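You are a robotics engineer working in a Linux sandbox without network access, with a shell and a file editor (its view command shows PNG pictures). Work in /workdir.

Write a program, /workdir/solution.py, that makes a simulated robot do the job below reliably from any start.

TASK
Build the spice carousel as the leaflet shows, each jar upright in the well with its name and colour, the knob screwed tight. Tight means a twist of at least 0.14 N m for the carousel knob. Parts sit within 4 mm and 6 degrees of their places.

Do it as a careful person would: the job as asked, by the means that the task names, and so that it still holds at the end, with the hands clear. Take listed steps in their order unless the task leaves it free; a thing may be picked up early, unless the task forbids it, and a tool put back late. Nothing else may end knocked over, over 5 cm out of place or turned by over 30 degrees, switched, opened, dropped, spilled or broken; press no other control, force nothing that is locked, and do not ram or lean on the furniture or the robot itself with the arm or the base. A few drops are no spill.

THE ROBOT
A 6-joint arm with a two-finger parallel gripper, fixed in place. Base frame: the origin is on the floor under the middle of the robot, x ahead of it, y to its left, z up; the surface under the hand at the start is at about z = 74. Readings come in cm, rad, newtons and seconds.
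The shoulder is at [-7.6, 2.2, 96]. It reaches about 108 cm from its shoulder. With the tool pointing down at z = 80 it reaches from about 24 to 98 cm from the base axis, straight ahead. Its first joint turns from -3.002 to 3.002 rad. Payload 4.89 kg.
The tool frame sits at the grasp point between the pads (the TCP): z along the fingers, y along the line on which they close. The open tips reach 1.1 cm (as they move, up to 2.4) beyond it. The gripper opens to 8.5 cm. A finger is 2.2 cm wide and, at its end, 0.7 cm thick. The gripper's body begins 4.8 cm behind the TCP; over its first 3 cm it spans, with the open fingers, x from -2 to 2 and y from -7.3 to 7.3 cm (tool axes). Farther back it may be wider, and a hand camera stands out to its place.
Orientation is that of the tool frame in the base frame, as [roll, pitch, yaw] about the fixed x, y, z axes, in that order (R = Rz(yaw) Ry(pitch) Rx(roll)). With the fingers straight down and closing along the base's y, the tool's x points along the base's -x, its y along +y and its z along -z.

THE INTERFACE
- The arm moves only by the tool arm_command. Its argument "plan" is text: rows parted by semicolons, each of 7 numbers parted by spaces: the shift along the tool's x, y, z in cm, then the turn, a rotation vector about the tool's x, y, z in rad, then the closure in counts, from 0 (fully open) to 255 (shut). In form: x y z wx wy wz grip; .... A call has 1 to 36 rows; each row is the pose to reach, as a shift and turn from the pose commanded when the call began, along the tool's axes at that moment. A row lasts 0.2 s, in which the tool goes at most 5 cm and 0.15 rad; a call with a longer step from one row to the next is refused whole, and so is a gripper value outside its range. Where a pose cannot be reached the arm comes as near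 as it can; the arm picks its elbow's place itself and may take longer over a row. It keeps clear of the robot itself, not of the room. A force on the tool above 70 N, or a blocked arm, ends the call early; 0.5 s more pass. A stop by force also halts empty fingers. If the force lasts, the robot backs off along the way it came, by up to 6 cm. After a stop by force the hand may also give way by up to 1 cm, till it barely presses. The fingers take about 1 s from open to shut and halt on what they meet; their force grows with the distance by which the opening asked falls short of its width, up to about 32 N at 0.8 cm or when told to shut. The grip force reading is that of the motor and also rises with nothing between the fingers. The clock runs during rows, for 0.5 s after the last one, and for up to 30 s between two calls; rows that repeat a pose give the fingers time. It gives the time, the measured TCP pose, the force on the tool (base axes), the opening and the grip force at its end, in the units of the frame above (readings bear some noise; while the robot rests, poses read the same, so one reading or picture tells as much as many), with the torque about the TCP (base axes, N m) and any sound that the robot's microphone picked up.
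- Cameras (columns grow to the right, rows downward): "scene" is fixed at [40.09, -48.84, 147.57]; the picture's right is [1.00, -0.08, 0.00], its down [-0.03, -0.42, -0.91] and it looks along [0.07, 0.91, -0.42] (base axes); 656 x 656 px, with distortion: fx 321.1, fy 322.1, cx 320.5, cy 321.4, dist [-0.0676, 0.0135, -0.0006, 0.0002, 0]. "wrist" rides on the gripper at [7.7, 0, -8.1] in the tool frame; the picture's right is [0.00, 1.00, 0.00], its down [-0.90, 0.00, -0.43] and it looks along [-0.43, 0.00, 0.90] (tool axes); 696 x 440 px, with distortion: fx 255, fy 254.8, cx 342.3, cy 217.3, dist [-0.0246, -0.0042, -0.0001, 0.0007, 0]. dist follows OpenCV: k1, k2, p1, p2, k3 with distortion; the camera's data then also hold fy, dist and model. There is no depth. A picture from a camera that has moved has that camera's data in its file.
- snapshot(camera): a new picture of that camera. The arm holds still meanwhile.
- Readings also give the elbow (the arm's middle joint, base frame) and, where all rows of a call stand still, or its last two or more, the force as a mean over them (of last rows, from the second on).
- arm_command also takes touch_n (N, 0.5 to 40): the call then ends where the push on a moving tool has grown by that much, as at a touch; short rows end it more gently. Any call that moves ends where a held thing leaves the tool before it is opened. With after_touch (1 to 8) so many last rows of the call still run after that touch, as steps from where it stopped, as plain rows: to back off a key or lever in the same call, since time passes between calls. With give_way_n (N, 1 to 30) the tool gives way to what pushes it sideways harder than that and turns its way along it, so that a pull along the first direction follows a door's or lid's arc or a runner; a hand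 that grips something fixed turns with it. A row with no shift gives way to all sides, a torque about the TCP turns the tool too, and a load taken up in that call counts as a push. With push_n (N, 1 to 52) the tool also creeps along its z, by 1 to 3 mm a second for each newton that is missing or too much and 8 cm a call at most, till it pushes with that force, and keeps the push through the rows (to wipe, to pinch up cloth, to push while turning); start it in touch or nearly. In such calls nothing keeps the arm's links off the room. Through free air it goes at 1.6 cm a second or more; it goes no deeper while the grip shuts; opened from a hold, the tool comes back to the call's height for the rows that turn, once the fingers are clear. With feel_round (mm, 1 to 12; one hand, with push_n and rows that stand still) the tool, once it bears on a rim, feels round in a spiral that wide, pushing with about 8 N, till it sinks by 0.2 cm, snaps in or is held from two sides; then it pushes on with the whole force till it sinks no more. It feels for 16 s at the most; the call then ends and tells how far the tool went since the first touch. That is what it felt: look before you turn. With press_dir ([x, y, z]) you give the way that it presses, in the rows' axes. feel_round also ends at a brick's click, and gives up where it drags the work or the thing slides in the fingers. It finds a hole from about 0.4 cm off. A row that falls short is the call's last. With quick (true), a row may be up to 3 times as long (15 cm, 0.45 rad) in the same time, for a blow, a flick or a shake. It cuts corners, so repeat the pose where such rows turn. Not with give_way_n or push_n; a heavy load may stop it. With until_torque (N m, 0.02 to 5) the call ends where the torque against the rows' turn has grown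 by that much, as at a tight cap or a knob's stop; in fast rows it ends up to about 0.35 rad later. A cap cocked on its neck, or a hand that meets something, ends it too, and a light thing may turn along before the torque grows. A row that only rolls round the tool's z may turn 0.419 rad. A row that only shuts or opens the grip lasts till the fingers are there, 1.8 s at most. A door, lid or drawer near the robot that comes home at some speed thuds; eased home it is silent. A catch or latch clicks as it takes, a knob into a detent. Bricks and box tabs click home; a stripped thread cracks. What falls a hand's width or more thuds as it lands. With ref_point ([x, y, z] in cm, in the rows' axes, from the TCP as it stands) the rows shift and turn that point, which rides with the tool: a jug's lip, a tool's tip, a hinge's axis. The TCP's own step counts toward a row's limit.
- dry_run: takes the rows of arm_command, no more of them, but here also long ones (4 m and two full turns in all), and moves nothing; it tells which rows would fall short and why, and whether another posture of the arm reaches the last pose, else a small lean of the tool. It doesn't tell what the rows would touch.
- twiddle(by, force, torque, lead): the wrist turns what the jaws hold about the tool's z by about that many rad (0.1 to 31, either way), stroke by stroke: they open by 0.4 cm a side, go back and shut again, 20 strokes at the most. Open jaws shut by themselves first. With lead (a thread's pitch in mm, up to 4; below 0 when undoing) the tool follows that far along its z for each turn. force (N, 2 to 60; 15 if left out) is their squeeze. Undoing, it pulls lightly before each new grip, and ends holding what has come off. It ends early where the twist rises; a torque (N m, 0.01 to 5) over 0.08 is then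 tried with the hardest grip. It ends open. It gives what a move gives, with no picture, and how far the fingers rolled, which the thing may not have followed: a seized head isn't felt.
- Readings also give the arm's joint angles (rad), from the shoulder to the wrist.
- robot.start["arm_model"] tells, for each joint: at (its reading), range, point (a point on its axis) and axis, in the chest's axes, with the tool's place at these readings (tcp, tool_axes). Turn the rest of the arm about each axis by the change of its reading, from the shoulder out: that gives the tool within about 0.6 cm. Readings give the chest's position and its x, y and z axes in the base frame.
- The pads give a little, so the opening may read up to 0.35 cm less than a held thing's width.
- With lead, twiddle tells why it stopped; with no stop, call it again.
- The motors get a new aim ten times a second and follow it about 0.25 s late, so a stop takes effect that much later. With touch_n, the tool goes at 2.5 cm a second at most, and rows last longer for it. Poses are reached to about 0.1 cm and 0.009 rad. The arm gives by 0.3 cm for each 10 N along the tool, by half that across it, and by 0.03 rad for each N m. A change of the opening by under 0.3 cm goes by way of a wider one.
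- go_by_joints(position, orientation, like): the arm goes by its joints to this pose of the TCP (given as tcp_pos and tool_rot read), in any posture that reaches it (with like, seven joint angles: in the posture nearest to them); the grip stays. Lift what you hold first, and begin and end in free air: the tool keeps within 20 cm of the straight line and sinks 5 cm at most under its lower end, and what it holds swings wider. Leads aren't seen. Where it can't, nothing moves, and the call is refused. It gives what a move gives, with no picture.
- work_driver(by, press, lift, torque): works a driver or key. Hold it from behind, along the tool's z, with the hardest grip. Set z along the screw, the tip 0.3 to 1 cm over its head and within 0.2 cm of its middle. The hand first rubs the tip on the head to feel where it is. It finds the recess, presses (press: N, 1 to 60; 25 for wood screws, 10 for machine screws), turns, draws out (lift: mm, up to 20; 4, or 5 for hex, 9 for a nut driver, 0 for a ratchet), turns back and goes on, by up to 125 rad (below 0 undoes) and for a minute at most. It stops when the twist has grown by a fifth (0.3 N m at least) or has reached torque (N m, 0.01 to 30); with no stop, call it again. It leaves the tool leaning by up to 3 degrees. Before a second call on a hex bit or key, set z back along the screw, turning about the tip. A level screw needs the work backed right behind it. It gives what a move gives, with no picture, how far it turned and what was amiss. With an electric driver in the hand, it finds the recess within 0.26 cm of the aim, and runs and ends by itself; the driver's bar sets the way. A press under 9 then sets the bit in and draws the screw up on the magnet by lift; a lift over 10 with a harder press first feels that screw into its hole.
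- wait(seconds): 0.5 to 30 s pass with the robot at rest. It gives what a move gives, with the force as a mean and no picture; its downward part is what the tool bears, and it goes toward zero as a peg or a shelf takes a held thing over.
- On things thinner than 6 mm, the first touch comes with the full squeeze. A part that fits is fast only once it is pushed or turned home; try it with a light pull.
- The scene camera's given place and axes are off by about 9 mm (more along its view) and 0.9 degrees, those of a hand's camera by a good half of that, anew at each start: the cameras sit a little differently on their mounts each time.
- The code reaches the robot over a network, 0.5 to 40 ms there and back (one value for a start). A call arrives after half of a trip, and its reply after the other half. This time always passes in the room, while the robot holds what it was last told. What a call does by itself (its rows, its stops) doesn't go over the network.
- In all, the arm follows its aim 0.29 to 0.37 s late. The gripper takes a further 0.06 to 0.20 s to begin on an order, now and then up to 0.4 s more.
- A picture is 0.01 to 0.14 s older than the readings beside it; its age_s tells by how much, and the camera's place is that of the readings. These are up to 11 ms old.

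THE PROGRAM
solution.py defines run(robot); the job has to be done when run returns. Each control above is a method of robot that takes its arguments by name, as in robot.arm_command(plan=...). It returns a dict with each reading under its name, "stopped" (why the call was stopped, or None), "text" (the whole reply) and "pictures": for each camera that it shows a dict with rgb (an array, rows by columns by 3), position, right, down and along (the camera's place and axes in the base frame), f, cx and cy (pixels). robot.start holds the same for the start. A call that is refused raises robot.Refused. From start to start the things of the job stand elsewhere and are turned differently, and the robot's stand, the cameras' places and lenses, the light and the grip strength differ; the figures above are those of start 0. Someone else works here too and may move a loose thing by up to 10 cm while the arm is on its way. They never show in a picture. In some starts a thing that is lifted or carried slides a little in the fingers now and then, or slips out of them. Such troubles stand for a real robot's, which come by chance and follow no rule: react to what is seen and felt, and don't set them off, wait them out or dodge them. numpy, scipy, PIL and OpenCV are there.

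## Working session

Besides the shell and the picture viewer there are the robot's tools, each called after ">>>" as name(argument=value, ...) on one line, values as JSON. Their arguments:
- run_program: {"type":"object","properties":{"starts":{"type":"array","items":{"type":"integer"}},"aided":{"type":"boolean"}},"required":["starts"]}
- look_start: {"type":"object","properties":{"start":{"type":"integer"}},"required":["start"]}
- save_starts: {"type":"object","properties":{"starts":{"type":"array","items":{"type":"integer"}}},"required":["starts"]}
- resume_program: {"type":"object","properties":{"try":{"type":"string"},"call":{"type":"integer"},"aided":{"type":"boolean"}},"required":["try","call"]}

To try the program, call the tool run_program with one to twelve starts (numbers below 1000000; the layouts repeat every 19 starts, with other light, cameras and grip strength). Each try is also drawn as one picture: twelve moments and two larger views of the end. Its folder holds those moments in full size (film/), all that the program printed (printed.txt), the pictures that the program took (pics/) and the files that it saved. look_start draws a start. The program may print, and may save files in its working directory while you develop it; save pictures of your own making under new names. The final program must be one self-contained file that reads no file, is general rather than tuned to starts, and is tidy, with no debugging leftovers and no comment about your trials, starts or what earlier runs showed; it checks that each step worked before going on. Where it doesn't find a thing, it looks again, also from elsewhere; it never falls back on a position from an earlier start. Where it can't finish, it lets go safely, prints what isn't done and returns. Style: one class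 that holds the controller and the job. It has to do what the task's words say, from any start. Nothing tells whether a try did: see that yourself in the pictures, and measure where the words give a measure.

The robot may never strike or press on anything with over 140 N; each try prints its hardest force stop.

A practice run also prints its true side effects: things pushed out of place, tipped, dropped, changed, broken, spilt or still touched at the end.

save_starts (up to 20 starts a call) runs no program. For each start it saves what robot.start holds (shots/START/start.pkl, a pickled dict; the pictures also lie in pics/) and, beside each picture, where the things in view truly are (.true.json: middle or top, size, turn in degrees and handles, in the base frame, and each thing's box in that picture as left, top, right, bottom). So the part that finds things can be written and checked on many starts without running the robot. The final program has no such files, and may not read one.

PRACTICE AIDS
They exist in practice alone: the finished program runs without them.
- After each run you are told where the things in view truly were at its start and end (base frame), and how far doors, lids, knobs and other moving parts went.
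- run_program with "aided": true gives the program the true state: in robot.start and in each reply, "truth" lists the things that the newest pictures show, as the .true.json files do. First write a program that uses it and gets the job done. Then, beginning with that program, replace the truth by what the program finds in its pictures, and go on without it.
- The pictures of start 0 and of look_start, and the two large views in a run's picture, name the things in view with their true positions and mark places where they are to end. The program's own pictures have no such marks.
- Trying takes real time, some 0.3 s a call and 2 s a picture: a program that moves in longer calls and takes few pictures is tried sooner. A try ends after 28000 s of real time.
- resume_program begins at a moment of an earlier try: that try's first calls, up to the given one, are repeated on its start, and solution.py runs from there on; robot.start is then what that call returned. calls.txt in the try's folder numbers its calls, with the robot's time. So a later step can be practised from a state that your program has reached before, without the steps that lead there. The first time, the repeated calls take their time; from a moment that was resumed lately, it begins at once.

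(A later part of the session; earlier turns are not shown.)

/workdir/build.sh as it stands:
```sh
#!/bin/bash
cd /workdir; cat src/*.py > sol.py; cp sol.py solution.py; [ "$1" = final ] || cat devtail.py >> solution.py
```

```bash
cd /workdir && ./build.sh final && sed -n 1,420p solution.py
```

```text
"""Builds the spice carousel: bearing, walnut tier, six jars, spacer, bamboo tier, six jars, knob.

Lengths are in cm and angles in rad. A pose is a 4 x 4 matrix. A part's frame has its origin in the
middle of its underside and z along its axis. Parts are found by matching their outlines to the
edges in the wrist camera's pictures.
"""
import contextlib
import functools
import itertools
from types import SimpleNamespace as Record

import cv2
import numpy as np
from scipy.ndimage import distance_transform_edt, grey_closing, label, maximum_filter, median_filter
from scipy.optimize import least_squares, linear_sum_assignment
from scipy.spatial.transform import Rotation

UP = np.array([0.0, 0.0, 1.0])
TABLE_Z = 74.0
BOARD_HALF = np.array([33.25, 19.4])
BOARD_THICKNESS = 1.3

# The hand as boxes in the tool frame, mirrored in y: (x0, x1, y0, y1, z0, z1).
# Those of a finger are measured from the pad's face and from its tip.
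FINGER_BOXES = np.array([(-1.1, 1.1, 0.0, 0.7, -3.8, 0.0),
                         (-0.8, 0.8, 0.0, 1.3, -4.2, -0.3),
                         (-1.95, 1.95, -0.1, 1.6, -7.0, -3.9),
                         (-1.4, 1.4, 0.0, 3.2, -7.0, -4.3)])
BODY_BOXES = np.array([(-2.0, 2.0, -4.3, 4.3, -10.0, -4.8),
                       (-1.4, 1.4, -7.2, 7.2, -10.0, -5.0),
                       (-5.1, -2.5, -1.6, 1.6, -11.8, -7.9),
                       (5.8, 9.4, -2.3, 2.3, -12.0, -7.6),
                       (3.0, 6.0, -1.5, 1.5, -13.0, -9.5)])
SEARCH_HALF = BOARD_HALF + 20
PLAN_CELL, CLUTTER_CELL = 0.18, 0.4
UNKNOWN_HEIGHT = 23.0
NUDGE = 0.1
FIXED_POINT = 4096  # pictures are kept as 16-bit integers, to save memory
LEAST_PLAY = 0.8
UPRIGHT = np.cos(np.radians(6))
LEAST_LIFT = -0.23  # how far the upper arm may lean back over the robot's stand
LEANS = np.radians([0] + [sign * lean for lean in range(8, 137, 8) for sign in (1, -1)])
WELL_SHADE = 0.72
THREAD_TRAVEL, THREAD_PITCH_MM, KNOB_TORQUE = 0.9, 1.25, 0.22

# Ways in which a part may rest, as (tilt in degrees, height over the board), the usual ones first. With each
# group goes the likeness that settles it.
STANCES = [([(0, 0)], 0.63),
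           ([(0, -1.3), (90, 0), (90, -1.3), (30, -1.3), (60, -1.3)], 0.52),
           ([(0, 3.2), (0, 14.4), (180, 0), (10, 0), (22, 0), (0, 1.2), (75, 0), (105, 0), (45, 0),
             (0, 4.2), (90, 4.75), (0, 15.4), (90, 15.95)], 0.52),
           ([(tilt, tier + over) for tier in (4.75, 15.95) for tilt, over in ((30, 0), (65, 3), (90, 6))], 0.52)]

# All parts are turned shapes. solids and sides: (radius, from height, to height), the first for bulk and the
# second for visible flanks. rims: (radius, height, the face it bounds: 1 top, 2 rounded top, -1 bottom, 0 none).
# holes: the same for the mouths of bores. paint: the same for circles that show the part's colour. width: between
# the pads. holds: (awkwardness, height on the axis, how far up the pads from the fingertips that point lies).
WELL_CIRCLE, WELL_RADIUS, WELL_FLOOR, TIER_THICKNESS = 5.7, 2.16, 0.4, 1.55
SHAPES = {
    "foot": Record(solids=[(6.8, 0, 1.2), (3.0, 1.2, 1.7), (0.5, 1.7, 20)], sides=[(0.5, 2.4, 17.5)],
                   rims=[(6.76, 1.17, 1), (6.8, 0.1, -1)], holes=[], paint=[]),
    "tier": Record(solids=[(8.4, 0, TIER_THICKNESS), (1.4, TIER_THICKNESS, 4.2)], sides=[(1.4, 1.8, 4.0)],
                   rims=[(8.36, 1.5, 1), (8.38, 0.07, -1), (1.37, 4.14, 1)], holes=[(0.63, 4.14, 1)], paint=[],
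                   width=2.8, holds=[(0, 3.1, 0.8)]),
    "jar": Record(solids=[(2, 0, 7.2)], sides=[(2.02, 1.7, 4.1), (2, 5.6, 7)], holes=[],
                  rims=[(1.95, 7.16, 1), (2, 5.46, 0), (2.02, 4.2, 0), (2.02, 1.56, 0), (1.9, 0.2, -1)],
                  paint=[(1.5, 7.2, 1), (2, 6.3, 0), (2.02, 2.2, 0)],
                  width=4.0, holds=[(0, 5.6, 1.9), (0.2, 6.2, 1.0), (0.3, 3.6, 1.2), (0.8, 2.0, 1.2), (1.5, 1.1, 0.5),
                                    (1.5, 2.4, 0.5), (1.5, 6.2, 0.5), (1.5, 3.6, 0.5)]),
    "spacer": Record(solids=[(1.22, 0, 7)], sides=[(1.22, 0.3, 6.7)], paint=[],
                     rims=[(1.2, 6.98, 1), (1.2, 0.02, -1)], holes=[(0.64, 7, 1), (0.64, 0, -1)],
                     width=2.4, holds=[(0, 5.8, 1.0), (0.4, 6.3, 0.5), (0.5, 4.0, 0.3)]),
    "knob": Record(solids=[(1.35, 0, 0.7), (0.9, 0.7, 4.7), (1.7, 4.7, 6.6)], holes=[],
                   sides=[(0.9, 1.4, 3.9), (1.7, 5.1, 6.3)], paint=[(1.1, 6.6, 1), (1.7, 5.7, 0), (0.9, 2.6, 0)],
                   rims=[(1.66, 6.44, 2), (1.68, 4.9, -1), (1.35, 0.08, -1)],
                   width=3.4, holds=[(0, 5.7, 1.1), (0.5, 5.7, 0.5)]),
    "bearing": Record(solids=[(1.7, 0, 1.4)], sides=[(1.7, 0.2, 1.2)], paint=[(1.2, 1.4, 1), (1.7, 0.7, 0)],
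                      rims=[(1.66, 1.36, 1), (1.66, 0.04, -1)], holes=[(0.64, 1.4, 1), (0.64, 0, -1)],
                      width=3.4, holds=[(0, 0.9, 0.5), (0.15, 1.1, 0.45)]),
}

# The tiers' wells as on the leaflet, anticlockwise from the front, and the colours of things from above in a
# light that shows the board as BOARD_COLOUR.
WELLS = {"walnut tier": ["garlic", "pepper", "thyme", "sage", "mint", "rosemary"],
         "bamboo tier": ["sumac", "juniper", "paprika", "cumin", "turmeric", "cloves"]}
KINDS = {"foot": "foot", "bearing": "bearing", "spacer": "spacer", "knob": "knob",
         **{tier: "tier" for tier in WELLS}, **{jar: "jar" for jars in WELLS.values() for jar in jars}}
STACK = {"foot": 0, "bearing": 1.8, "walnut tier": 3.2, "spacer": 7.4, "bamboo tier": 14.4, "knob": 18.6}
STEPS = [["bearing"], ["walnut tier"], WELLS["walnut tier"],
         ["spacer"], ["bamboo tier"], WELLS["bamboo tier"], ["knob"]]
BOARD_COLOUR = (162, 142, 115)
COLOURS = {"garlic": (227, 236, 238), "pepper": (49, 52, 54), "thyme": (65, 140, 76), "sage": (144, 152, 159),
           "mint": (53, 161, 162), "rosemary": (119, 80, 175), "sumac": (220, 150, 188),
           "juniper": (52, 101, 195), "paprika": (193, 56, 53), "cumin": (216, 127, 38),
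           "turmeric": (224, 207, 54), "cloves": (112, 74, 47), "bearing": (150, 120, 45), "knob": (45, 47, 50)}


class SpiceCarousel:
    """The arm's controller, its eyes and the job."""

    class Trouble(Exception):
        """A step did not go as planned."""

    class Lost(Trouble):
        """A search of the whole table did not turn up a part."""

    def __init__(self, robot):
        self.robot = robot
        self.random = np.random.default_rng(0)
        self.read(robot.start)
        self.aim = self.tool.copy()
        self.opening = self.width
        self.measure_arm(robot.start)
        self.camera_seat = np.linalg.inv(self.tool) @ self.camera_pose(robot.start["pictures"]["wrist"])
        self.mount, self.gain = np.eye(4), np.ones(3)
        self.board = self.clutter = None
        self.parts = {}
        self.fitted = ["foot"]
        self.mishaps = []
        self.held = self.grip = self.taken_from = None
        self.hand_skins = {}
        self.shapes = {kind: self.make_shape(kind) for kind in SHAPES}

    # ------------------------------------------------------------------ geometry

    @staticmethod
    def pose(position=(0, 0, 0), turn=(0, 0, 0)):
        """Poses from positions and rotation vectors."""
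        position, turn = np.broadcast_arrays(np.asarray(position, float), np.asarray(turn, float))
        pose = np.tile(np.eye(4), position.shape[:-1] + (1, 1))
        pose[..., :3, :3] = Rotation.from_rotvec(turn.copy()).as_matrix()
        pose[..., :3, 3] = position
        return pose

    @staticmethod
    def shifted(pose, shift):
        pose = pose.copy()
        pose[..., :3, 3] += shift
        return pose

    @staticmethod
    def to_world(pose, points):
        return points @ np.swapaxes(pose[..., :3, :3], -1, -2) + (
            pose[:3, 3] if pose.ndim == 2 else pose[:, None, :3, 3])

    @staticmethod
    def to_local(pose, points):
        return (points - pose[:3, 3]) @ pose[:3, :3]

    @staticmethod
    def unit(vectors):
        return vectors / (np.linalg.norm(vectors, axis=-1, keepdims=True) + 1e-12)

    @staticmethod
    def heading(angle):
        return np.stack([np.cos(angle), np.sin(angle), np.zeros_like(angle)], -1)

    @staticmethod
    def step(start, end):
        """Shift and rotation vector from one pose to another, in the axes of the first."""
        change = np.linalg.inv(start) @ end
        return change[..., :3, 3], Rotation.from_matrix(change[..., :3, :3]).as_rotvec()

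    def pointing_down(self, position, yaw, lean=0.0):
        """The tool with its camera on the side opposite yaw; lean swings the fingers toward yaw."""
        return self.pose(position, np.multiply.outer(yaw, UP)) @ self.pose(turn=(0, np.pi - lean, 0))

    # ------------------------------------------------------------------ kinematics

    def measure_arm(self, start):
        model = start["arm_model"]
        point, axis = np.array(model["point"]), np.array(model["axis"])
        self.base = point[0] + start["chest position"]
        self.upper_arm = np.linalg.norm(np.cross(point[3] - point[1], axis[1]))
        self.forearm = np.linalg.norm(np.cross(point[4] - point[3], axis[1]))
        self.wrist_offset = (point[5] - point[0]) @ axis[1]
        self.wrist_length = abs((point[6] - point[4]) @ axis[5])
        self.hand_length = (model["tcp"] - point[5]) @ axis[6]
        self.limits = np.delete(model["range"], 2, axis=0)

    def joints(self, pose):
        """The six joint angles for tool poses, elbow up, and the reach that is left to spare."""
        along = pose[..., :3, 2]
        wrist = pose[..., :3, 3] - self.hand_length * along - self.base
        radius = np.maximum(np.hypot(wrist[..., 0], wrist[..., 1]), self.wrist_offset)
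        pan = np.arctan2(wrist[..., 1], wrist[..., 0]) - np.arcsin(self.wrist_offset / radius)
        ahead, left = self.heading(pan), self.heading(pan + np.pi / 2)
        link = self.unit(np.cross(along, left))
        end = wrist - self.wrist_length * link
        out, up = np.sum(end * ahead, -1), end[..., 2]
        a, b, span = self.upper_arm, self.forearm, np.hypot(out, up)
        elbow = np.arccos(np.clip((span ** 2 - a * a - b * b) / (2 * a * b), -1, 1))
        lift = np.arctan2(out, up) - np.arctan2(b * np.sin(elbow), a + b * np.cos(elbow))
        pitch = lift + elbow + np.arctan2(link[..., 2], np.sum(link * ahead, -1))
        swing = np.arccos(np.clip(np.sum(along * left, -1), -1, 1))
        roll = np.arctan2(np.sum(link * pose[..., :3, 1], -1), -np.sum(link * pose[..., :3, 0], -1))
        return np.stack([pan, lift, elbow, pitch, swing, roll], -1), a + b - span

    def links(self, joints):
        """For each row of joint angles, the tool's pose, and the forearm and wrist as line segments."""
        lift, elbow, pitch, swing, roll = joints.T[1:, :, None]
        ahead, left = self.heading(joints[:, 0]), self.heading(joints[:, 0] + np.pi / 2)
        middle = self.base + self.upper_arm * (np.sin(lift) * ahead + np.cos(lift) * UP)
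        end = middle + self.forearm * (np.sin(lift + elbow) * ahead + np.cos(lift + elbow) * UP)
        rise = pitch - lift - elbow
        link = np.cos(rise) * ahead + np.sin(rise) * UP
        along = np.cos(swing) * left + np.sin(swing) * (np.sin(rise) * ahead - np.cos(rise) * UP)
        corner = end + self.wrist_offset * left
        wrist = corner + self.wrist_length * link
        across = -np.cos(roll) * link - np.sin(roll) * np.cross(along, link)
        tools = self.pose(wrist + self.hand_length * along)
        tools[:, :3, :3] = np.dstack([across, np.cross(along, across), along])
        return tools, np.moveaxis([(middle, end), (end - 3 * left, corner), (corner - 3 * link, wrist),
                                   (wrist - 3 * along, wrist + 5 * along)], 2, 0)

    def reachable(self, pose, spare=0.4):
        joints, left = self.joints(pose)
        margin = np.array([0.9, 0.1, 0.0, 0.1, 0.5, 0.1])
        inside = (joints > self.limits[:, 0] + margin) & (joints < self.limits[:, 1] - margin)
        unfolded = (joints[..., 1] > LEAST_LIFT) & (joints[..., 2] < 2.65) & (joints[..., 4] > 0.45)
        return inside.all(-1) & unfolded & (left > spare)

    # ------------------------------------------------------------------ moving

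    def read(self, reply):
        self.reply = reply
        self.tool = self.pose(reply["tcp_pos"], Rotation.from_euler("xyz", reply["tool_rot"]).as_rotvec())
        self.width = reply["grip_width"]

    def command(self, poses, **options):
        """Goes through the poses, one a row. Returns why the arm stopped early, or None."""
        closure = np.interp(self.opening, (0, 2.49, 4.05, 6.26, 8.5), (250, 180, 135, 70, 0))
        for first in range(0, len(poses), 36):
            batch = np.array(poses[first:first + 36])
            rows = np.hstack(self.step(self.aim, batch))
            plan = "; ".join(" ".join(f"{v:.4f}" for v in row) + f" {closure:.0f}" for row in rows)
            self.read(self.robot.arm_command(plan=plan, **options))
            shift, turn = self.step(batch[-1], self.tool)
            if self.reply["stopped"] or np.linalg.norm(shift) > 0.8 or np.linalg.norm(turn) > 0.05:
                self.aim = self.tool.copy()
                return self.reply["stopped"] or "the arm fell short"
            self.aim = batch[-1] @ self.pose(0.3 * shift, 0.3 * turn)
        return None

    def require(self, stop):
        if stop:
            raise self.Trouble(stop)

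    def line(self, goal, stride=3.0, **options):
        """Goes straight to the goal, by stride cm a row."""
        shift, turn = self.step(self.aim, goal)
        rows = int(max(np.linalg.norm(shift) / stride, np.linalg.norm(turn) / 0.12)) + 1
        share = np.arange(1, rows + 1)[:, None] / rows
        return self.command(self.aim @ self.pose(share * shift, share * turn), **options)

    def set_opening(self, opening):
        self.opening = opening
        self.command([self.aim] * 4)

    def sweep(self, stations, stride):
        """The poses along a path that is straight in joint space between the stations."""
        poses = []
        for start, end in zip(stations, stations[1:]):
            if poses and np.allclose(start, end):
                continue
            a, b = self.joints(start)[0], self.joints(end)[0]
            share = np.linspace(0, 1, 25)
            coarse = self.links(a + np.outer(share, b - a))[0]
            shift, turn = self.step(coarse[:-1], coarse[1:])
            effort = np.maximum(np.linalg.norm(shift, axis=1) / stride, np.linalg.norm(turn, axis=1) / 0.125)
            effort = np.r_[0, np.cumsum(effort + 1e-9)]
            even = np.interp(np.linspace(0, effort[-1], int(effort[-1]) + 2), effort, share)
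            poses += [*self.links(a + np.outer(even, b - a))[0][1:-1], end]
        return poses

    def raised(self, pose, height):
        """The pose lifted to at least this height, and drawn in or out as far as the reach demands."""
        pose = self.shifted(pose, UP * max(height - pose[2, 3], 0))
        inward = self.unit((self.base - pose[:3, 3]) * (1, 1, 0))
        for _ in range(40):
            joints, spare = self.joints(pose)
            if spare > 0.3 and joints[1] > LEAST_LIFT - 0.01:
                break
            pose = self.shifted(pose, -inward if spare > 0.3 else inward)
        return pose

    # ------------------------------------------------------------------ pictures

    def snap(self):
        return self.view_of(self.robot.snapshot(camera="wrist")["pictures"]["wrist"])

    def camera_pose(self, picture):
        axes = Rotation.from_matrix(np.c_[picture["right"], picture["down"], picture["along"]])
        return self.pose(picture["position"], axes.as_rotvec())

    def view_of(self, picture):
        """A picture with its camera, its edges and the mask of what the hand leaves free."""
        given = self.camera_pose(picture)
        self.tool = given @ np.linalg.inv(self.camera_seat)
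        lens = np.array([[picture["f"], 0, picture["cx"]],
                         [0, picture.get("fy", picture["f"]), picture["cy"]], [0, 0, 1]])
        rgb = np.ascontiguousarray(picture["rgb"], np.uint8)
        tone = np.log(cv2.GaussianBlur(rgb.astype(np.float32), (0, 0), 0.6) + 30)
        view = Record(rgb=rgb, given=given, pose=given @ self.mount, lens=lens,
                      dist=np.asarray(picture.get("dist", np.zeros(5)), float),
                      tone=(FIXED_POINT * tone).astype(np.int16),
                      edges={0: (FIXED_POINT * self.edge_field(tone)).astype(np.int16)},
                      tool=self.tool, width=self.width)
        self.mask_hand(view)
        return view

    def blot(self, view, mask, points, value):
        cv2.fillConvexPoly(mask, cv2.convexHull(self.project(view, points).round().astype(np.int32)), value)

    def mask_hand(self, view):
        covered = np.zeros(view.rgb.shape[:2], np.uint8)
        for corners in self.box_corners(self.hand_boxes(view.width)[:len(FINGER_BOXES) + 2]):
            self.blot(view, covered, self.to_world(view.tool, corners), 1)
        grow = 41 if np.allclose(self.mount, np.eye(4)) else 7
        covered = cv2.dilate(covered, np.ones((grow, grow), np.uint8))
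        view.free = np.pad(1 - covered[3:-3, 3:-3], 3)

    @staticmethod
    def edge_field(tone, faint=0.02):
        """Per pixel, cosine and sine of twice the edge's direction, fading out for faint edges."""
        dx = cv2.Sobel(tone, cv2.CV_32F, 1, 0, scale=0.125)
        dy = cv2.Sobel(tone, cv2.CV_32F, 0, 1, scale=0.125)
        xx, yy, xy = (np.einsum("ijk,ijk->ij", a, b) for a, b in ((dx, dx), (dy, dy), (dx, dy)))
        return np.dstack([xx - yy, 2 * xy]) / (xx + yy + 3 * faint ** 2)[..., None]

    def project(self, view, points):
        local = self.to_local(view.pose, points).astype(np.float32)
        depth = np.maximum(local[..., 2], 0.1)
        x, y = local[..., 0] / depth, local[..., 1] / depth
        k1, k2, p1, p2, k3 = view.dist.tolist()
        (fx, _, cx), (_, fy, cy) = view.lens[:2].tolist()
        r2 = np.minimum(x * x + y * y, 4.0)
        scale = 1 + r2 * (k1 + r2 * (k2 + r2 * k3)) + 2 * (p1 * y + p2 * x)
        return np.stack([fx * (x * scale + p2 * r2) + cx, fy * (y * scale + p1 * r2) + cy], -1)

    @staticmethod
    def sample(image, pixels, method=cv2.INTER_LINEAR):
        grid = pixels.astype(np.float32).reshape(pixels.shape[0], -1, 2)
        values = cv2.remap(image, grid, None, method).reshape(pixels.shape[:-1] + image.shape[2:])
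        return values.astype(np.float32) / (FIXED_POINT if image.dtype == np.int16 else 1)

    def plan_view(self, view, frame, half, cell):
        """Where the cells of a level grid round the frame's origin lie in a picture."""
        columns, rows = (2 * np.round(np.asarray(half) / cell / 4).astype(int) + 1).tolist()
        x, y = np.meshgrid(np.arange(columns + 2) - (columns + 1) / 2, np.arange(rows + 2) - (rows + 1) / 2)
        coarse = self.project(view, self.to_world(frame, 4 * cell * np.dstack([x, y, 0 * x])))
        return np.ascontiguousarray(cv2.resize(coarse, None, fx=4, fy=4)[4:-4, 4:-4])

    def steepness(self, view, frame, shape, cell):
        """For each cell of a plan view, 1 if the camera is right above it, and less the more it looks aslant."""
        eye = self.to_local(frame, view.pose[:3, 3])
        y, x = (cell * (np.arange(count) - count / 2) for count in shape)
        return (1 / (1 + ((x - eye[0]) ** 2 + (y[:, None] - eye[1]) ** 2) / eye[2] ** 2)).astype(np.float32)

    @staticmethod
    def cell_position(index, shape, cell):
        """The place of a cell (row, column) of a plan view, in the plan's frame."""
        row, column = index
        return cell * np.stack([column - (shape[1] - 1) / 2, row - (shape[0] - 1) / 2, 0 * row], -1)

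    def calibrate(self, views):
        """Finds how the camera really sits on the hand: rays to the same feature have to meet."""
        sift = cv2.SIFT_create(nfeatures=900, contrastThreshold=0.015, enable_precise_upscale=True)
        rays, marks = [], []
        for view in views:
            mask = cv2.erode(view.free, np.ones((9, 9), np.uint8))
            keys, mark = sift.detectAndCompute(cv2.cvtColor(view.rgb, cv2.COLOR_RGB2GRAY), mask)
            if len(keys) > 1:
                flat = cv2.undistortPointsIter(np.array([[key.pt] for key in keys]), view.lens, view.dist,
                                               None, None, (cv2.TERM_CRITERIA_COUNT, 30, 0))[:, 0]
            rays.append(self.unit(np.c_[flat, np.ones(len(flat))]) if len(keys) > 1 else None)
            marks.append(mark)
        pairs = [(i, j, rays[i][best.queryIdx], rays[j][best.trainIdx])
                 for i, j in itertools.combinations(range(len(views)), 2)
                 if rays[i] is not None and rays[j] is not None
                 for best, second in cv2.BFMatcher().knnMatch(marks[i], marks[j], k=2)
                 if best.distance < 0.7 * second.distance]
        if len(pairs) < 200:
            raise self.Trouble("too few features to calibrate the camera")
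        first, second, ray_a, ray_b = map(np.array, zip(*pairs))
        given = np.array([view.given for view in views])

        def misses(mount):
            cameras = given @ self.pose(mount[:3], mount[3:])
            a = np.einsum("nij,nj->ni", cameras[first, :3, :3], ray_a)
            b = np.einsum("nij,nj->ni", cameras[second, :3, :3], ray_b)
            baseline = cameras[second, :3, 3] - cameras[first, :3, 3]
            normal_a, normal_b = np.cross(baseline, a), np.cross(baseline, b)
            spread = np.sqrt(np.sum(normal_a ** 2 + normal_b ** 2, 1) + 1e-9)
            return views[0].lens[0, 0] * np.sum(normal_a * b, 1) / spread

        mount = np.zeros(6)
        for scale in (3.0, 1.0, 0.3):
            mount = least_squares(misses, mount, loss="cauchy", f_scale=scale, x_scale=[1] * 3 + [0.02] * 3).x
        self.set_mount(self.pose(mount[:3], mount[3:]), views)

    def set_mount(self, mount, views):
        self.mount = mount
        for view in views:
            view.pose = view.given @ self.mount
            self.mask_hand(view)

    # ------------------------------------------------------------------ matching outlines

    def make_shape(self, kind):
        """Adds to a part's measures the sample points of its outline and of its surface."""
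        shape = Record(kind=kind, **vars(SHAPES[kind]))
        shape.height = shape.solids[-1][2]
        shape.radius = max(solid[0] for solid in shape.solids)
        shape.size = np.hypot(shape.radius, shape.height / 2)
        circles = [(r, h * UP, face, True) for r, h, face in shape.rims]
        circles += [(r, h * UP, face, False) for r, h, face in shape.holes]
        if kind == "tier":
            circles += [(WELL_RADIUS, self.well_place(k, TIER_THICKNESS), 1, False) for k in range(6)]
        rows = [(centre + r * out, out, face, flank) for r, centre, face, flank in circles
```

```bash
cd /workdir && sed -n 420,840p solution.py
```

```text
        rows = [(centre + r * out, out, face, flank) for r, centre, face, flank in circles
                for out in self.heading(np.linspace(0, 2 * np.pi, int(22 * r ** 0.6), endpoint=False))]
        shape.points, shape.outward, shape.face, shape.flank = map(np.array, zip(*rows))
        rounded = shape.face == 2
        shape.outward[rounded], shape.face[rounded] = self.unit(0.4 * UP - shape.outward[rounded]), 0
        shape.flanks = np.array([(r, h, sign) for r, low, high in shape.sides for sign in (-1, 1)
                                 for h in np.linspace(low, high, int((high - low) / 0.6) + 2)])
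        skin = []
        for r, low, high in shape.solids:
            loops = [(r, h) for h in np.linspace(low, high, int((high - low) / 0.6) + 2)]
            loops += [(inner, h) for inner in np.arange(r - 0.8, 0, -0.8) for h in (low, high)]
            skin += [a * self.heading(np.arange(0, 2 * np.pi, (0.4 if a == r else 0.9) / a)) + h * UP for a, h in loops]
        shape.skin = np.vstack(skin)
        return shape

    def well_place(self, index, height=WELL_FLOOR):
        return WELL_CIRCLE * self.heading((index - 1.5) * np.pi / 3) + height * UP

    def middle(self, part):
        return self.to_world(part.pose, part.shape.height / 2 * UP)

    def outline(self, shape, poses, view):
        """For each pose, the outline's points, their pixels, their normals there, and which are in sight."""
        eye = np.einsum("nij,ni->nj", poses[:, :3, :3], view.pose[:3, 3] - poses[:, :3, 3])
        ray = self.unit(eye[:, None] - shape.points)
        seen = (ray[..., 2] * shape.face > 0.15) | (shape.flank & (np.sum(ray * shape.outward, -1) > 0.05))
        radius, height, sign = shape.flanks.T
        away = np.hypot(eye[:, :1], eye[:, 1:2])
        grazing = sign * np.arccos(radius / np.maximum(away, radius))
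        outward = self.heading(np.arctan2(eye[:, 1:2], eye[:, :1]) + grazing)
        spread = (len(poses),) + shape.points.shape
        points = np.hstack([np.broadcast_to(shape.points, spread), radius[:, None] * outward + height[:, None] * UP])
        tangents = np.vstack([np.cross(UP, shape.outward), np.tile(UP, (len(radius), 1))])
        broadside = np.maximum(away - radius, 0) / np.hypot(away, eye[:, 2:] - height)
        ahead = self.project(view, self.to_world(poses, points + 0.05 * tangents))
        points = self.to_world(poses, points)
        pixels = self.project(view, points)
        normals = self.unit(ahead - pixels)[..., ::-1] * np.float32((1, -1))
        return points, pixels, normals, np.hstack([seen, broadside]) * self.sample(view.free, pixels)

    def hidden(self, points, view, parts):
        """Which of the points lie behind one of the parts."""
        blocked = np.zeros(len(points), bool)
        for part in parts:
            eye = self.to_local(part.pose, view.pose[:3, 3])
            start = self.to_local(part.pose, points)
            ray = eye - start + 1e-9
            for radius, low, high in part.shape.solids:
                ends = (np.array([[low + 0.12], [high - 0.25]]) - start[:, 2]) / ray[:, 2]
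                first, last = np.maximum(ends.min(0), 0), np.minimum(ends.max(0), 1)
                nearest = np.clip(-np.sum(start[:, :2] * ray[:, :2], 1) / np.sum(ray[:, :2] ** 2, 1), first, last)
                distance = np.linalg.norm(start[:, :2] + nearest[:, None] * ray[:, :2], axis=1)
                blocked |= (first < last) & (distance < radius - 0.12)
        return blocked

    def in_front_of(self, part, view):
        """The part itself and the others that may hide some of it."""
        eye = view.pose[:3, 3]
        sight = self.unit(self.middle(part) - eye)
        return [part] + [other for other in self.others(part) if
                         np.linalg.norm(np.cross(self.middle(other) - eye, sight)) < part.shape.size + other.shape.size]

    def visible_outline(self, part, view):
        points, pixels, normals, weight = (a[0] for a in self.outline(part.shape, part.pose[None], view))
        if part is self.held and part.shape.kind == "jar":  # the well's edge would show through the glass
            weight = weight * (self.to_local(part.pose, points)[:, 2] > 1)
        if weight.any():
            weight = weight * ~self.hidden(points, view, self.in_front_of(part, view))
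        return points, pixels, normals, weight

    def edge_response(self, view, pixels, normals, blur=0):
        """About 1 where an edge runs along the outline, 0 where none does, -1 where one crosses it."""
        if blur not in view.edges:
            view.edges[blur] = cv2.GaussianBlur(view.edges[0], (0, 0), blur)
        field = self.sample(view.edges[blur], pixels)
        x, y = normals[..., 0], normals[..., 1]
        return field[..., 0] * (x * x - y * y) + field[..., 1] * 2 * x * y

    def pixels_per_cm(self, view, point):
        return view.lens[0, 0] / max(self.to_local(view.pose, point)[2], 5.0)

    def agreement(self, part, views):
        """How well the part's outline lies on edges (0 to 1), and how much of it is in sight, in outlines."""
        total, amount = 0.0, 0.0
        for view in views:
            _, pixels, normals, weight = self.visible_outline(part, view)
            slack = 0.06 * self.pixels_per_cm(view, self.middle(part)) * np.array([-1, 0, 1])[:, None, None]
            total += np.mean(weight * self.edge_response(view, pixels + slack * normals, normals).max(0))
            amount += weight.mean()
        return total / (amount + 0.01), amount

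    def varied(self, part, changes, axes):
        """The part's pose after shifts and turns about its middle, given along these axes."""
        pivot = self.middle(part)
        return self.pose(pivot + changes[:, :3] @ axes.T, changes[:, 3:] @ axes.T) @ self.shifted(part.pose, -pivot)

    def search(self, part, views, spread, axes=np.eye(3), tries=160):
        """Coarse fit: tries poses at random, ever closer round the best ones."""
        mean, spread = np.zeros(6), np.array(spread, float)
        for _ in range(5):
            changes = mean + spread * self.random.standard_normal((tries, 6)) * (np.arange(tries) > 0)[:, None]
            poses = self.varied(part, changes, axes)
            total, amount = 0.0, 10.0
            for view in views:
                blur = 0.3 * spread[:3].max() * self.pixels_per_cm(view, self.middle(part))
                _, pixels, normals, weight = self.outline(part.shape, poses, view)
                response = self.edge_response(view, pixels, normals, 1.5 if blur > 1 else 0)
                total, amount = total + np.sum(weight * response, 1), amount + weight.sum(1)
            best = changes[np.argsort(-total / amount)[:8]]
            mean, spread = best[0], 0.3 * spread + 0.35 * best.std(0)
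        part.pose = self.varied(part, mean[None], axes)[0]

    def refine(self, part, views, spread, axes=np.eye(3)):
        """Fine fit: draws the outline onto the nearest edges. spread tells how freely the pose may change."""
        for reach in (0.3, 0.2, 0.12, 0.1):
            nudges = self.varied(part, NUDGE * np.diag(spread), axes) @ np.linalg.inv(part.pose)
            change = self.best_change([self.edge_offsets(part, view, reach, nudges) for view in views])
            part.pose = self.varied(part, (change * spread)[None], axes)[0]

    def refine_mount(self, views):
        """Fits the camera's seat on the hand together with the places of all parts."""
        parts = list(self.parts.values())
        spread, mount_spread = np.array([0.3, 0.3, 0.3, 0, 0, 0.01]), np.array([0.3, 0.3, 0.3, 0.01, 0.01, 0.01])
        camera_nudges = self.pose(*np.hsplit(-NUDGE * np.diag(mount_spread), 2))
        for reach in (0.3, 0.2, 0.12, 0.1):
            terms = []
            for (index, part), view in itertools.product(enumerate(parts), views):
                nudges = np.vstack([self.varied(part, NUDGE * np.diag(spread), np.eye(3)) @ np.linalg.inv(part.pose),
                                    view.pose @ camera_nudges @ np.linalg.inv(view.pose)])
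                slopes, *rest = self.edge_offsets(part, view, reach, nudges)
                wide = np.zeros((len(slopes), len(parts) + 1, 6))
                wide[:, [index, -1]] = slopes.reshape(-1, 2, 6)
                terms.append((wide.reshape(-1, 6 * len(parts) + 6), *rest))
            *changes, mount_change = self.best_change(terms).reshape(-1, 6)
            for part, change in zip(parts, changes):
                part.pose = self.varied(part, (change * spread)[None], np.eye(3))[0]
            self.set_mount(self.mount @ self.pose(*np.hsplit(mount_change * mount_spread, 2)), views)

    def edge_offsets(self, part, view, reach, nudges):
        """For the outline's points in sight: how each nudge moves them, how far off the edge is, weight, scale."""
        points, pixels, normals, weight = self.visible_outline(part, view)
        window = max(reach * self.pixels_per_cm(view, self.middle(part)), 1.3)
        offset, strength = self.nearest_edge(view, pixels, normals, window)
        slopes = np.sum((self.project(view, self.to_world(nudges, points)) - pixels) * normals, -1).T / NUDGE
        used = weight * strength > 0.01
        return slopes[used], offset[used], (weight * strength)[used], np.full(used.sum(), 0.4 * window)

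    @staticmethod
    def best_change(terms):
        """Solves for the change that explains the offsets, heeding stray ones little."""
        slopes, offsets, weights, scales = map(np.concatenate, zip(*terms))
        change = np.zeros(slopes.shape[1])
        for ease in (3, 2, 1.5, 1, 1, 1):
            trust = weights / (1 + ((offsets - slopes @ change) / (ease * scales)) ** 2) ** 2 / scales ** 2
            change = np.linalg.solve(slopes.T * trust @ slopes + np.eye(len(change)), slopes.T * trust @ offsets)
        return change

    def nearest_edge(self, view, pixels, normals, window):
        """Along each normal, the offset in pixels of the most likely edge, and how far it is to be trusted."""
        steps = 0.5 * np.arange(-int(4 * window) - 2, int(4 * window) + 3)
        probes = pixels[:, None] + steps[:, None] * normals[:, None]
        profile = self.sample(view.tone, probes, cv2.INTER_CUBIC)
        slope = np.linalg.norm(profile[:, 2:] - profile[:, :-2], axis=-1)
        left, centre, right = slope[:, :-2], slope[:, 1:-1], slope[:, 2:]
        steps, probes = steps[2:-2], probes[:, 2:-2]
        strength = np.maximum(self.edge_response(view, probes, normals[:, None]), 0) * self.sample(view.free, probes)
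        strength *= (centre >= left) & (centre > right)
        best = np.arange(len(pixels)), np.argmax(strength * centre ** 0.5 * np.exp(-0.5 * (steps / window) ** 2), 1)
        fraction = (right - left)[best] / np.maximum((2 * centre - left - right)[best], 1e-6)
        return steps[best[1]] + 0.25 * np.clip(fraction, -1, 1), strength[best]

    def best_views(self, point, views, count=8):
        seeing = [view for view in views if self.sample(view.free, self.project(view, point[None]))[0] > 0.5]
        return sorted(seeing, key=lambda view: np.linalg.norm(view.pose[:3, 3] - point))[:count]

    # ------------------------------------------------------------------ colours

    def local_gain(self, part, view):
        """Factors that make up for the light and glare at a small part, judged by the board behind it."""
        eye, middle = view.pose[:3, 3], self.middle(part)
        behind = eye + (middle - eye) * (eye[2] - self.board[2, 3]) / max(eye[2] - middle[2], 1.0)
        points = behind + np.mgrid[-8:9, -8:9, :1].reshape(3, -1).T
        pixels = self.project(view, points)
        bare = self.on_board(points) & (self.sample(view.free, pixels) > 0.5)
        bare &= ~self.hidden(points, view, [part] + self.others(part))
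        if part.shape.kind == "tier" or bare.sum() < 30:
            return self.gain
        return self.gain ** 0.3 * (BOARD_COLOUR / (np.median(self.sample(view.rgb, pixels)[bare], 0) + 1)) ** 0.7

    def colour_on(self, part, views, gains, radius, centre, face):
        """The colour along a circle on the part as if lit from above, and how much of the circle is seen."""
        ring = self.heading(np.arange(0, 2 * np.pi, 0.3))
        points = self.to_world(part.pose, radius * ring + centre)
        normals = (ring * (face == 0) + face * UP) @ part.pose[:3, :3].T
        samples = []
        for view, gain in zip(views, gains):
            pixels = self.project(view, points)
            seen = np.sum(self.unit(view.pose[:3, 3] - points) * normals, 1) * self.sample(view.free, pixels) > 0.3
            seen &= ~self.hidden(points, view, self.in_front_of(part, view))
            samples += list((gain * self.sample(view.rgb, pixels) / (0.68 + 0.32 * normals[:, 2:]))[seen])
        return np.median(samples or [np.zeros(3)], 0), min(len(samples) / len(ring), 1)

    @staticmethod
    def colour_gap(seen, expected):
        """How unlike two colours are; brightness counts for less than hue."""
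        gap = np.log((seen + 30) / (np.array(expected) + 30))
        return np.linalg.norm(gap - 0.5 * gap.mean(-1, keepdims=True), axis=-1)

    def name_by_colour(self, part, views):
        """Notes how far the part's colours are off for each name. Gives it the best name, and returns that gap."""
        names = [name for name, kind in KINDS.items() if kind == part.shape.kind]
        gains = [self.local_gain(part, view) for view in views]
        if part.shape.kind == "tier":
            wells = [self.well_place(k, 1.35) for k in range(6)]
            seen = np.array([self.colour_on(part, views[:4], gains, 1.3, well, 1)[0] for well in wells]) / WELL_SHADE
            gaps = np.array([[self.colour_gap(np.roll(seen, -k, 0), [COLOURS[jar] for jar in WELLS[name]]).mean()
                              for name in names] for k in range(6)])
            part.pose = part.pose @ self.pose(turn=gaps.min(1).argmin() * np.pi / 3 * UP)
            gaps = gaps.min(0)
        elif part.shape.paint:
            seen, amount = map(np.array, zip(*(self.colour_on(part, views, gains, r, h * UP, face)
                                               for r, h, face in part.shape.paint)))
            weights = amount * [1.0 if face else 0.35 for _, _, face in part.shape.paint] + 1e-3
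            gaps = [np.average(self.colour_gap(seen, COLOURS[name]), weights=weights) for name in names]
        else:
            gaps = [0.0]
        part.name, part.colour_gaps = names[np.argmin(gaps)], dict(zip(names, gaps))
        return min(gaps)

    # ------------------------------------------------------------------ finding parts

    def edge_plan(self, views, height):
        """The edges that the pictures agree on at this height over the board, seen from above."""
        frame = self.shifted(self.board, height * UP)
        total, amount = 0.0, 0.3
        for view in views:
            pixels = self.plan_view(view, frame, SEARCH_HALF, PLAN_CELL)
            steepness = self.steepness(view, frame, pixels.shape[:2], PLAN_CELL)
            weight = (self.sample(view.free, pixels) * steepness ** 3)[..., None]
            total = total + weight * self.edge_field(self.sample(view.tone, pixels))
            amount = amount + weight
        return total / amount

    def guesses(self, plan_at, shape, tilt, ground):
        """Poses in which a part that rests this high over the board and is tilted so may be, best first."""
        yaws = np.arange(0, 60, 3) if shape.kind == "tier" else np.arange(0, 360, 10 / max(np.sin(tilt), 0.01))
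        poses = self.pose(turn=np.radians(yaws)[:, None] * UP) @ self.pose(turn=(0, tilt, 0))
        poses = poses @ self.pose(-shape.height / 2 * UP)
        poses = self.shifted(poses, (ground - self.to_world(poses[0], shape.skin)[:, 2].min()) * UP)
        half = int(max(shape.radius, 4.5) / PLAN_CELL) + 3
        above = Record(pose=self.pose((0, 0, 1000), (np.pi, 0, 0)), dist=np.zeros(5),
                       lens=np.array([[1000 / PLAN_CELL, 0, half], [0, -1000 / PLAN_CELL, half]]),
                       free=np.ones((2 * half + 1,) * 2, np.float32))
        fits = []
        for pose, points, pixels, normals, weight in zip(poses, *self.outline(shape, poses, above)):
            if tilt == 0:
                weight = weight * (abs(points[:, 2] - points[0, 2]) < 0.5)
            plan = plan_at(0.35 * round(np.average(points[:, 2], weights=weight) / 0.35))
            x, y = normals.T
            sideways = abs(normals @ pose[:2, 1]) > 0.8
            halves = np.zeros((2,) + plan.shape[:2], np.float32)
            for fit, share in zip(halves, (weight * sideways, weight * ~sideways)):
                for channel, value in enumerate((x * x - y * y, 2 * x * y)):
                    kernel = np.zeros_like(above.free)
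                    np.add.at(kernel, tuple(pixels.round().astype(int).T[::-1]), value * share / share.sum())
                    fit += cv2.filter2D(plan[..., channel], -1, cv2.GaussianBlur(kernel, (0, 0), 0.9))
            fits.append(np.sqrt(np.maximum(halves, 0).prod(0)))
        which, fit = np.argmax(fits, 0), np.max(fits, 0)
        peaks = np.argwhere((fit == maximum_filter(fit, int(1.5 / PLAN_CELL))) & (fit > 0.03))
        return [self.board @ self.shifted(poses[which[tuple(peak)]], self.cell_position(peak, fit.shape, PLAN_CELL))
                for peak in peaks[np.argsort(-fit[tuple(peaks.T)])[:400]]]

    def distance_to(self, parts, points):
        """From each point to the nearest of the parts; below zero inside one."""
        least = np.full(points.shape[:-1], 99.0)
        for part in parts:
            local = self.to_local(part.pose, points)
            away = np.hypot(local[..., 0], local[..., 1])
            for radius, low, high in part.shape.solids:
                beside, over = away - radius, abs(local[..., 2] - (low + high) / 2) - (high - low) / 2
                outside = np.hypot(np.maximum(beside, 0), np.maximum(over, 0))
                least = np.minimum(least, outside + np.minimum(np.maximum(beside, over), 0))
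        return least

    def has_room(self, part):
        """Whether no other part is where this one is taken to be. All but jars may sit on the foot's rod."""
        others = [other for other in self.others(part) if other.name != "foot" or part.shape.kind == "jar"]
        return self.distance_to(others, self.middle(part)) > 0.5 * min(part.shape.radius, part.shape.height / 2)

    def is_plausible(self, part):
        """Whether the part has room, rests on something, and is not one of the things round the board."""
        skin = self.to_world(part.pose, part.shape.skin[::3])
        if skin[:, 2].min() > self.board[2, 3] + 2 and self.distance_to(self.others(part), skin).min() > 1.2:
            return False
        core = self.to_world(part.pose, part.shape.height * np.outer((0.2, 0.5, 0.8), UP))
        foreign = self.clutter is not None and self.clutter_distance(self.to_local(self.board, core)).min() < 0
        return not foreign and self.has_room(part)

    def likeness(self, part, views):
        """How sure it is, by outline and colour, that the part is what and where it is taken to be."""
        agreement, amount = self.agreement(part, views)
        skin = self.to_world(part.pose, part.shape.skin)
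        sunk = max(np.max(TABLE_Z + BOARD_THICKNESS * self.on_board(skin) - skin[:, 2]) - 0.3, 0)
        return agreement * min(amount / 0.5, 1) - 0.6 * max(self.name_by_colour(part, views) - 0.2, 0) - 0.3 * sunk

    def candidates(self, plan_at, views, shape, tilt, ground, names):
        """The best guesses for one way of resting, fitted to the pictures and rated."""
        parts = (Record(shape=shape, pose=pose) for pose in self.guesses(plan_at, shape, tilt, ground))
        count = len(names) + (30 if tilt and shape.paint else 3)
        for part in itertools.islice(filter(self.is_plausible, parts), count):
            near = self.best_views(self.middle(part), views, 6 if tilt else 9)
            if len(near) < 2 or self.name_by_colour(part, near) > 0.6:
                continue
            if tilt == 0:
                self.refine(part, near, (0.3, 0.3, 0.3, 0, 0, 0.05 * (shape.kind == "tier")))
                off_ground = abs(part.pose[2, 3] - self.board[2, 3] - ground)
                yield self.likeness(part, near) - 0.6 * max(off_ground - 0.3, 0), part
            elif min(part.colour_gaps[name] for name in names) < part.colour_gaps[part.name] + 0.08:
                for part in [Record(shape=shape, pose=pose) for pose in (part.pose, self.upended(part)) * 2]:
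                    self.search(part, near, (0.3, 0.3, 0.5, 0.15, 0.15, 0.1))
                    self.refine(part, near, (0.3, 0.3, 0.3, 0.1, 0.1, 0.1))
                    yield self.likeness(part, near), part

    def leaning_tiers(self, plan_at, views, tilt, ground):
        """Candidates for a tier that has one side up on something: level guesses, tipped all ways and fitted."""
        shape = self.shapes["tier"]
        parts = (Record(shape=shape, pose=pose)
                 for pose in self.guesses(plan_at, shape, 0, ground + shape.radius * np.sin(tilt)))
        for level in itertools.islice(filter(self.has_room, parts), 4):
            near = self.best_views(self.middle(level), views, 5)
            for axis in self.heading(np.arange(8) * np.pi / 4) if len(near) > 1 else ():
                part = Record(shape=shape, pose=level.pose @ self.pose(turn=tilt * axis))
                self.search(part, near, (0.7, 0.7, 0.5, 0.1, 0.1, 0.1))
                self.search(part, near, (0.3, 0.3, 0.3, 0.05, 0.05, 0.05))
                self.refine(part, near, (0.3, 0.3, 0.3, 0.05, 0.05, 0.05))
                yield self.likeness(part, near), part

    def upended(self, part):
        return part.pose @ self.pose(part.shape.height * UP, (np.pi, 0, 0))

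    def admit(self, part, peers, lenience):
        """Adds a part to the known ones, if it and its newly found peers can each get a name that suits its colour."""
        if part.shape.holes and part.pose[2, 2] < 0:
            part.pose = self.upended(part)
        group = peers + [part]
        names = [peer.name for peer in peers] + [name for name in self.missing() if name in part.colour_gaps]
        excess = np.array([[one.colour_gaps[name] - min(one.colour_gaps.values()) for name in names] for one in group])
        rows, columns = linear_sum_assignment(excess)
        if len(rows) == len(group) and excess[rows, columns].max() < 0.12 + lenience:
            peers.append(part)
            for one, column in zip(group, columns):
                one.name = names[column]
                self.parts[one.name] = one

    def find(self, views, lenience=0.0):
        """Adds to the known parts the missing ones that the pictures show, standing or not."""
        plan_at = functools.lru_cache(None)(functools.partial(self.edge_plan, views))
        rated, found = ({kind: [] for kind in SHAPES} for _ in range(2))
        for (stances, enough), (kind, shape) in itertools.product(STANCES if views else [], self.shapes.items()):
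            names = [name for name in self.missing() if KINDS[name] == kind]
            for tilt, ground in stances:
                if names and (tilt == 0 or kind not in ("foot", "tier")):
                    rated[kind] += self.candidates(plan_at, views, shape, np.radians(tilt), ground, names)
                elif names and kind == "tier" and tilt <= 30:
                    rated[kind] += self.leaning_tiers(plan_at, views, np.radians(tilt), ground)
            for likeness, part in sorted(rated[kind], key=lambda entry: -entry[0]):
                known = self.parts.get(part.name) is part
                if names and likeness + lenience > enough and not known and self.is_plausible(part):
                    self.admit(part, found[kind], lenience)

    def missing(self):
        return [name for name in KINDS if name not in self.parts]

    # ------------------------------------------------------------------ the board and its surroundings

    def match_board(self, views, frame, half, cell, yaws):
        """The best place for the board's outline, wood inside and grey outside, and how well it fits."""
        total, count = 0.0, 0.0
        for view in views:
            pixels = self.plan_view(view, frame, half, cell)
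            free = self.sample(view.free, pixels)
            total = total + free * self.sample(view.tone[..., 0] - view.tone[..., 2], pixels)
            count = count + free
        warmth = np.where(count > 0.5, total / np.maximum(count, 0.5), np.nan).astype(np.float32)
        size = warmth.shape[::-1]
        reach = np.round(BOARD_HALF / cell).astype(int).tolist()
        best = (-np.inf, frame)
        for yaw in yaws:
            turn = cv2.getRotationMatrix2D(((size[0] - 1) / 2, (size[1] - 1) / 2), np.degrees(yaw), 1)
            turned = cv2.warpAffine(warmth, turn, size, borderValue=np.nan)
            sides = []
            for axis, distance, window in ((1, reach[0], (1, 2 * reach[1] + 1)), (0, reach[1], (2 * reach[0] + 1, 1))):
                drop = np.nan_to_num(np.roll(turned, 2, axis) - np.roll(turned, -2, axis))
                drop = cv2.GaussianBlur(cv2.blur(np.tanh(drop / 0.25), window), (0, 0), 1)
                sides += [np.roll(drop, -distance, axis), -np.roll(drop, distance, axis)]
            fit = (np.mean(sides, 0) + np.min(sides, 0)) / 2
            index = np.unravel_index(np.argmax(fit), fit.shape)
            if fit[index] > best[0]:
                middle = self.cell_position(index, fit.shape, cell)
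                best = fit[index], frame @ self.pose(turn=yaw * UP) @ self.pose(middle)
        return best

    def find_board(self):
        """Looks round from high up. The board's y axis is made to point away from the robot."""
        bearings = np.linspace(-1.2, 1.2, 7) * (-1 if self.tool[1, 3] > 0 else 1)
        views = []
        for distance, twist in ((56, 1.3), (62, -1.3), (45, 0.0)):
            for bearing in bearings:
                place = (self.base + distance * self.heading(bearing)) * (1, 1, 0) + (TABLE_Z + 52) * UP
                self.travel(self.raised(self.pointing_down(place, bearing + twist, -0.1), 0))
                views.append(self.snap())
            level = self.pose((self.base[0] + 30, 0, TABLE_Z + BOARD_THICKNESS))
            fit, board = self.match_board(views, level, (120, 120), 0.5, np.radians(np.arange(0, 180, 1.5)))
            if fit > 0.3:
                faces_robot = self.to_local(board, self.base)[1] < 0
                self.board = board if faces_robot else board @ self.pose(turn=np.pi * UP)
                return
        raise self.Trouble("the board with the parts is not in sight")

    def viewpoint(self, target, distance, yaw, slant=0.0):
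        """A clear pose from which the camera sees the target, from as nearly above as the reach allows."""
```

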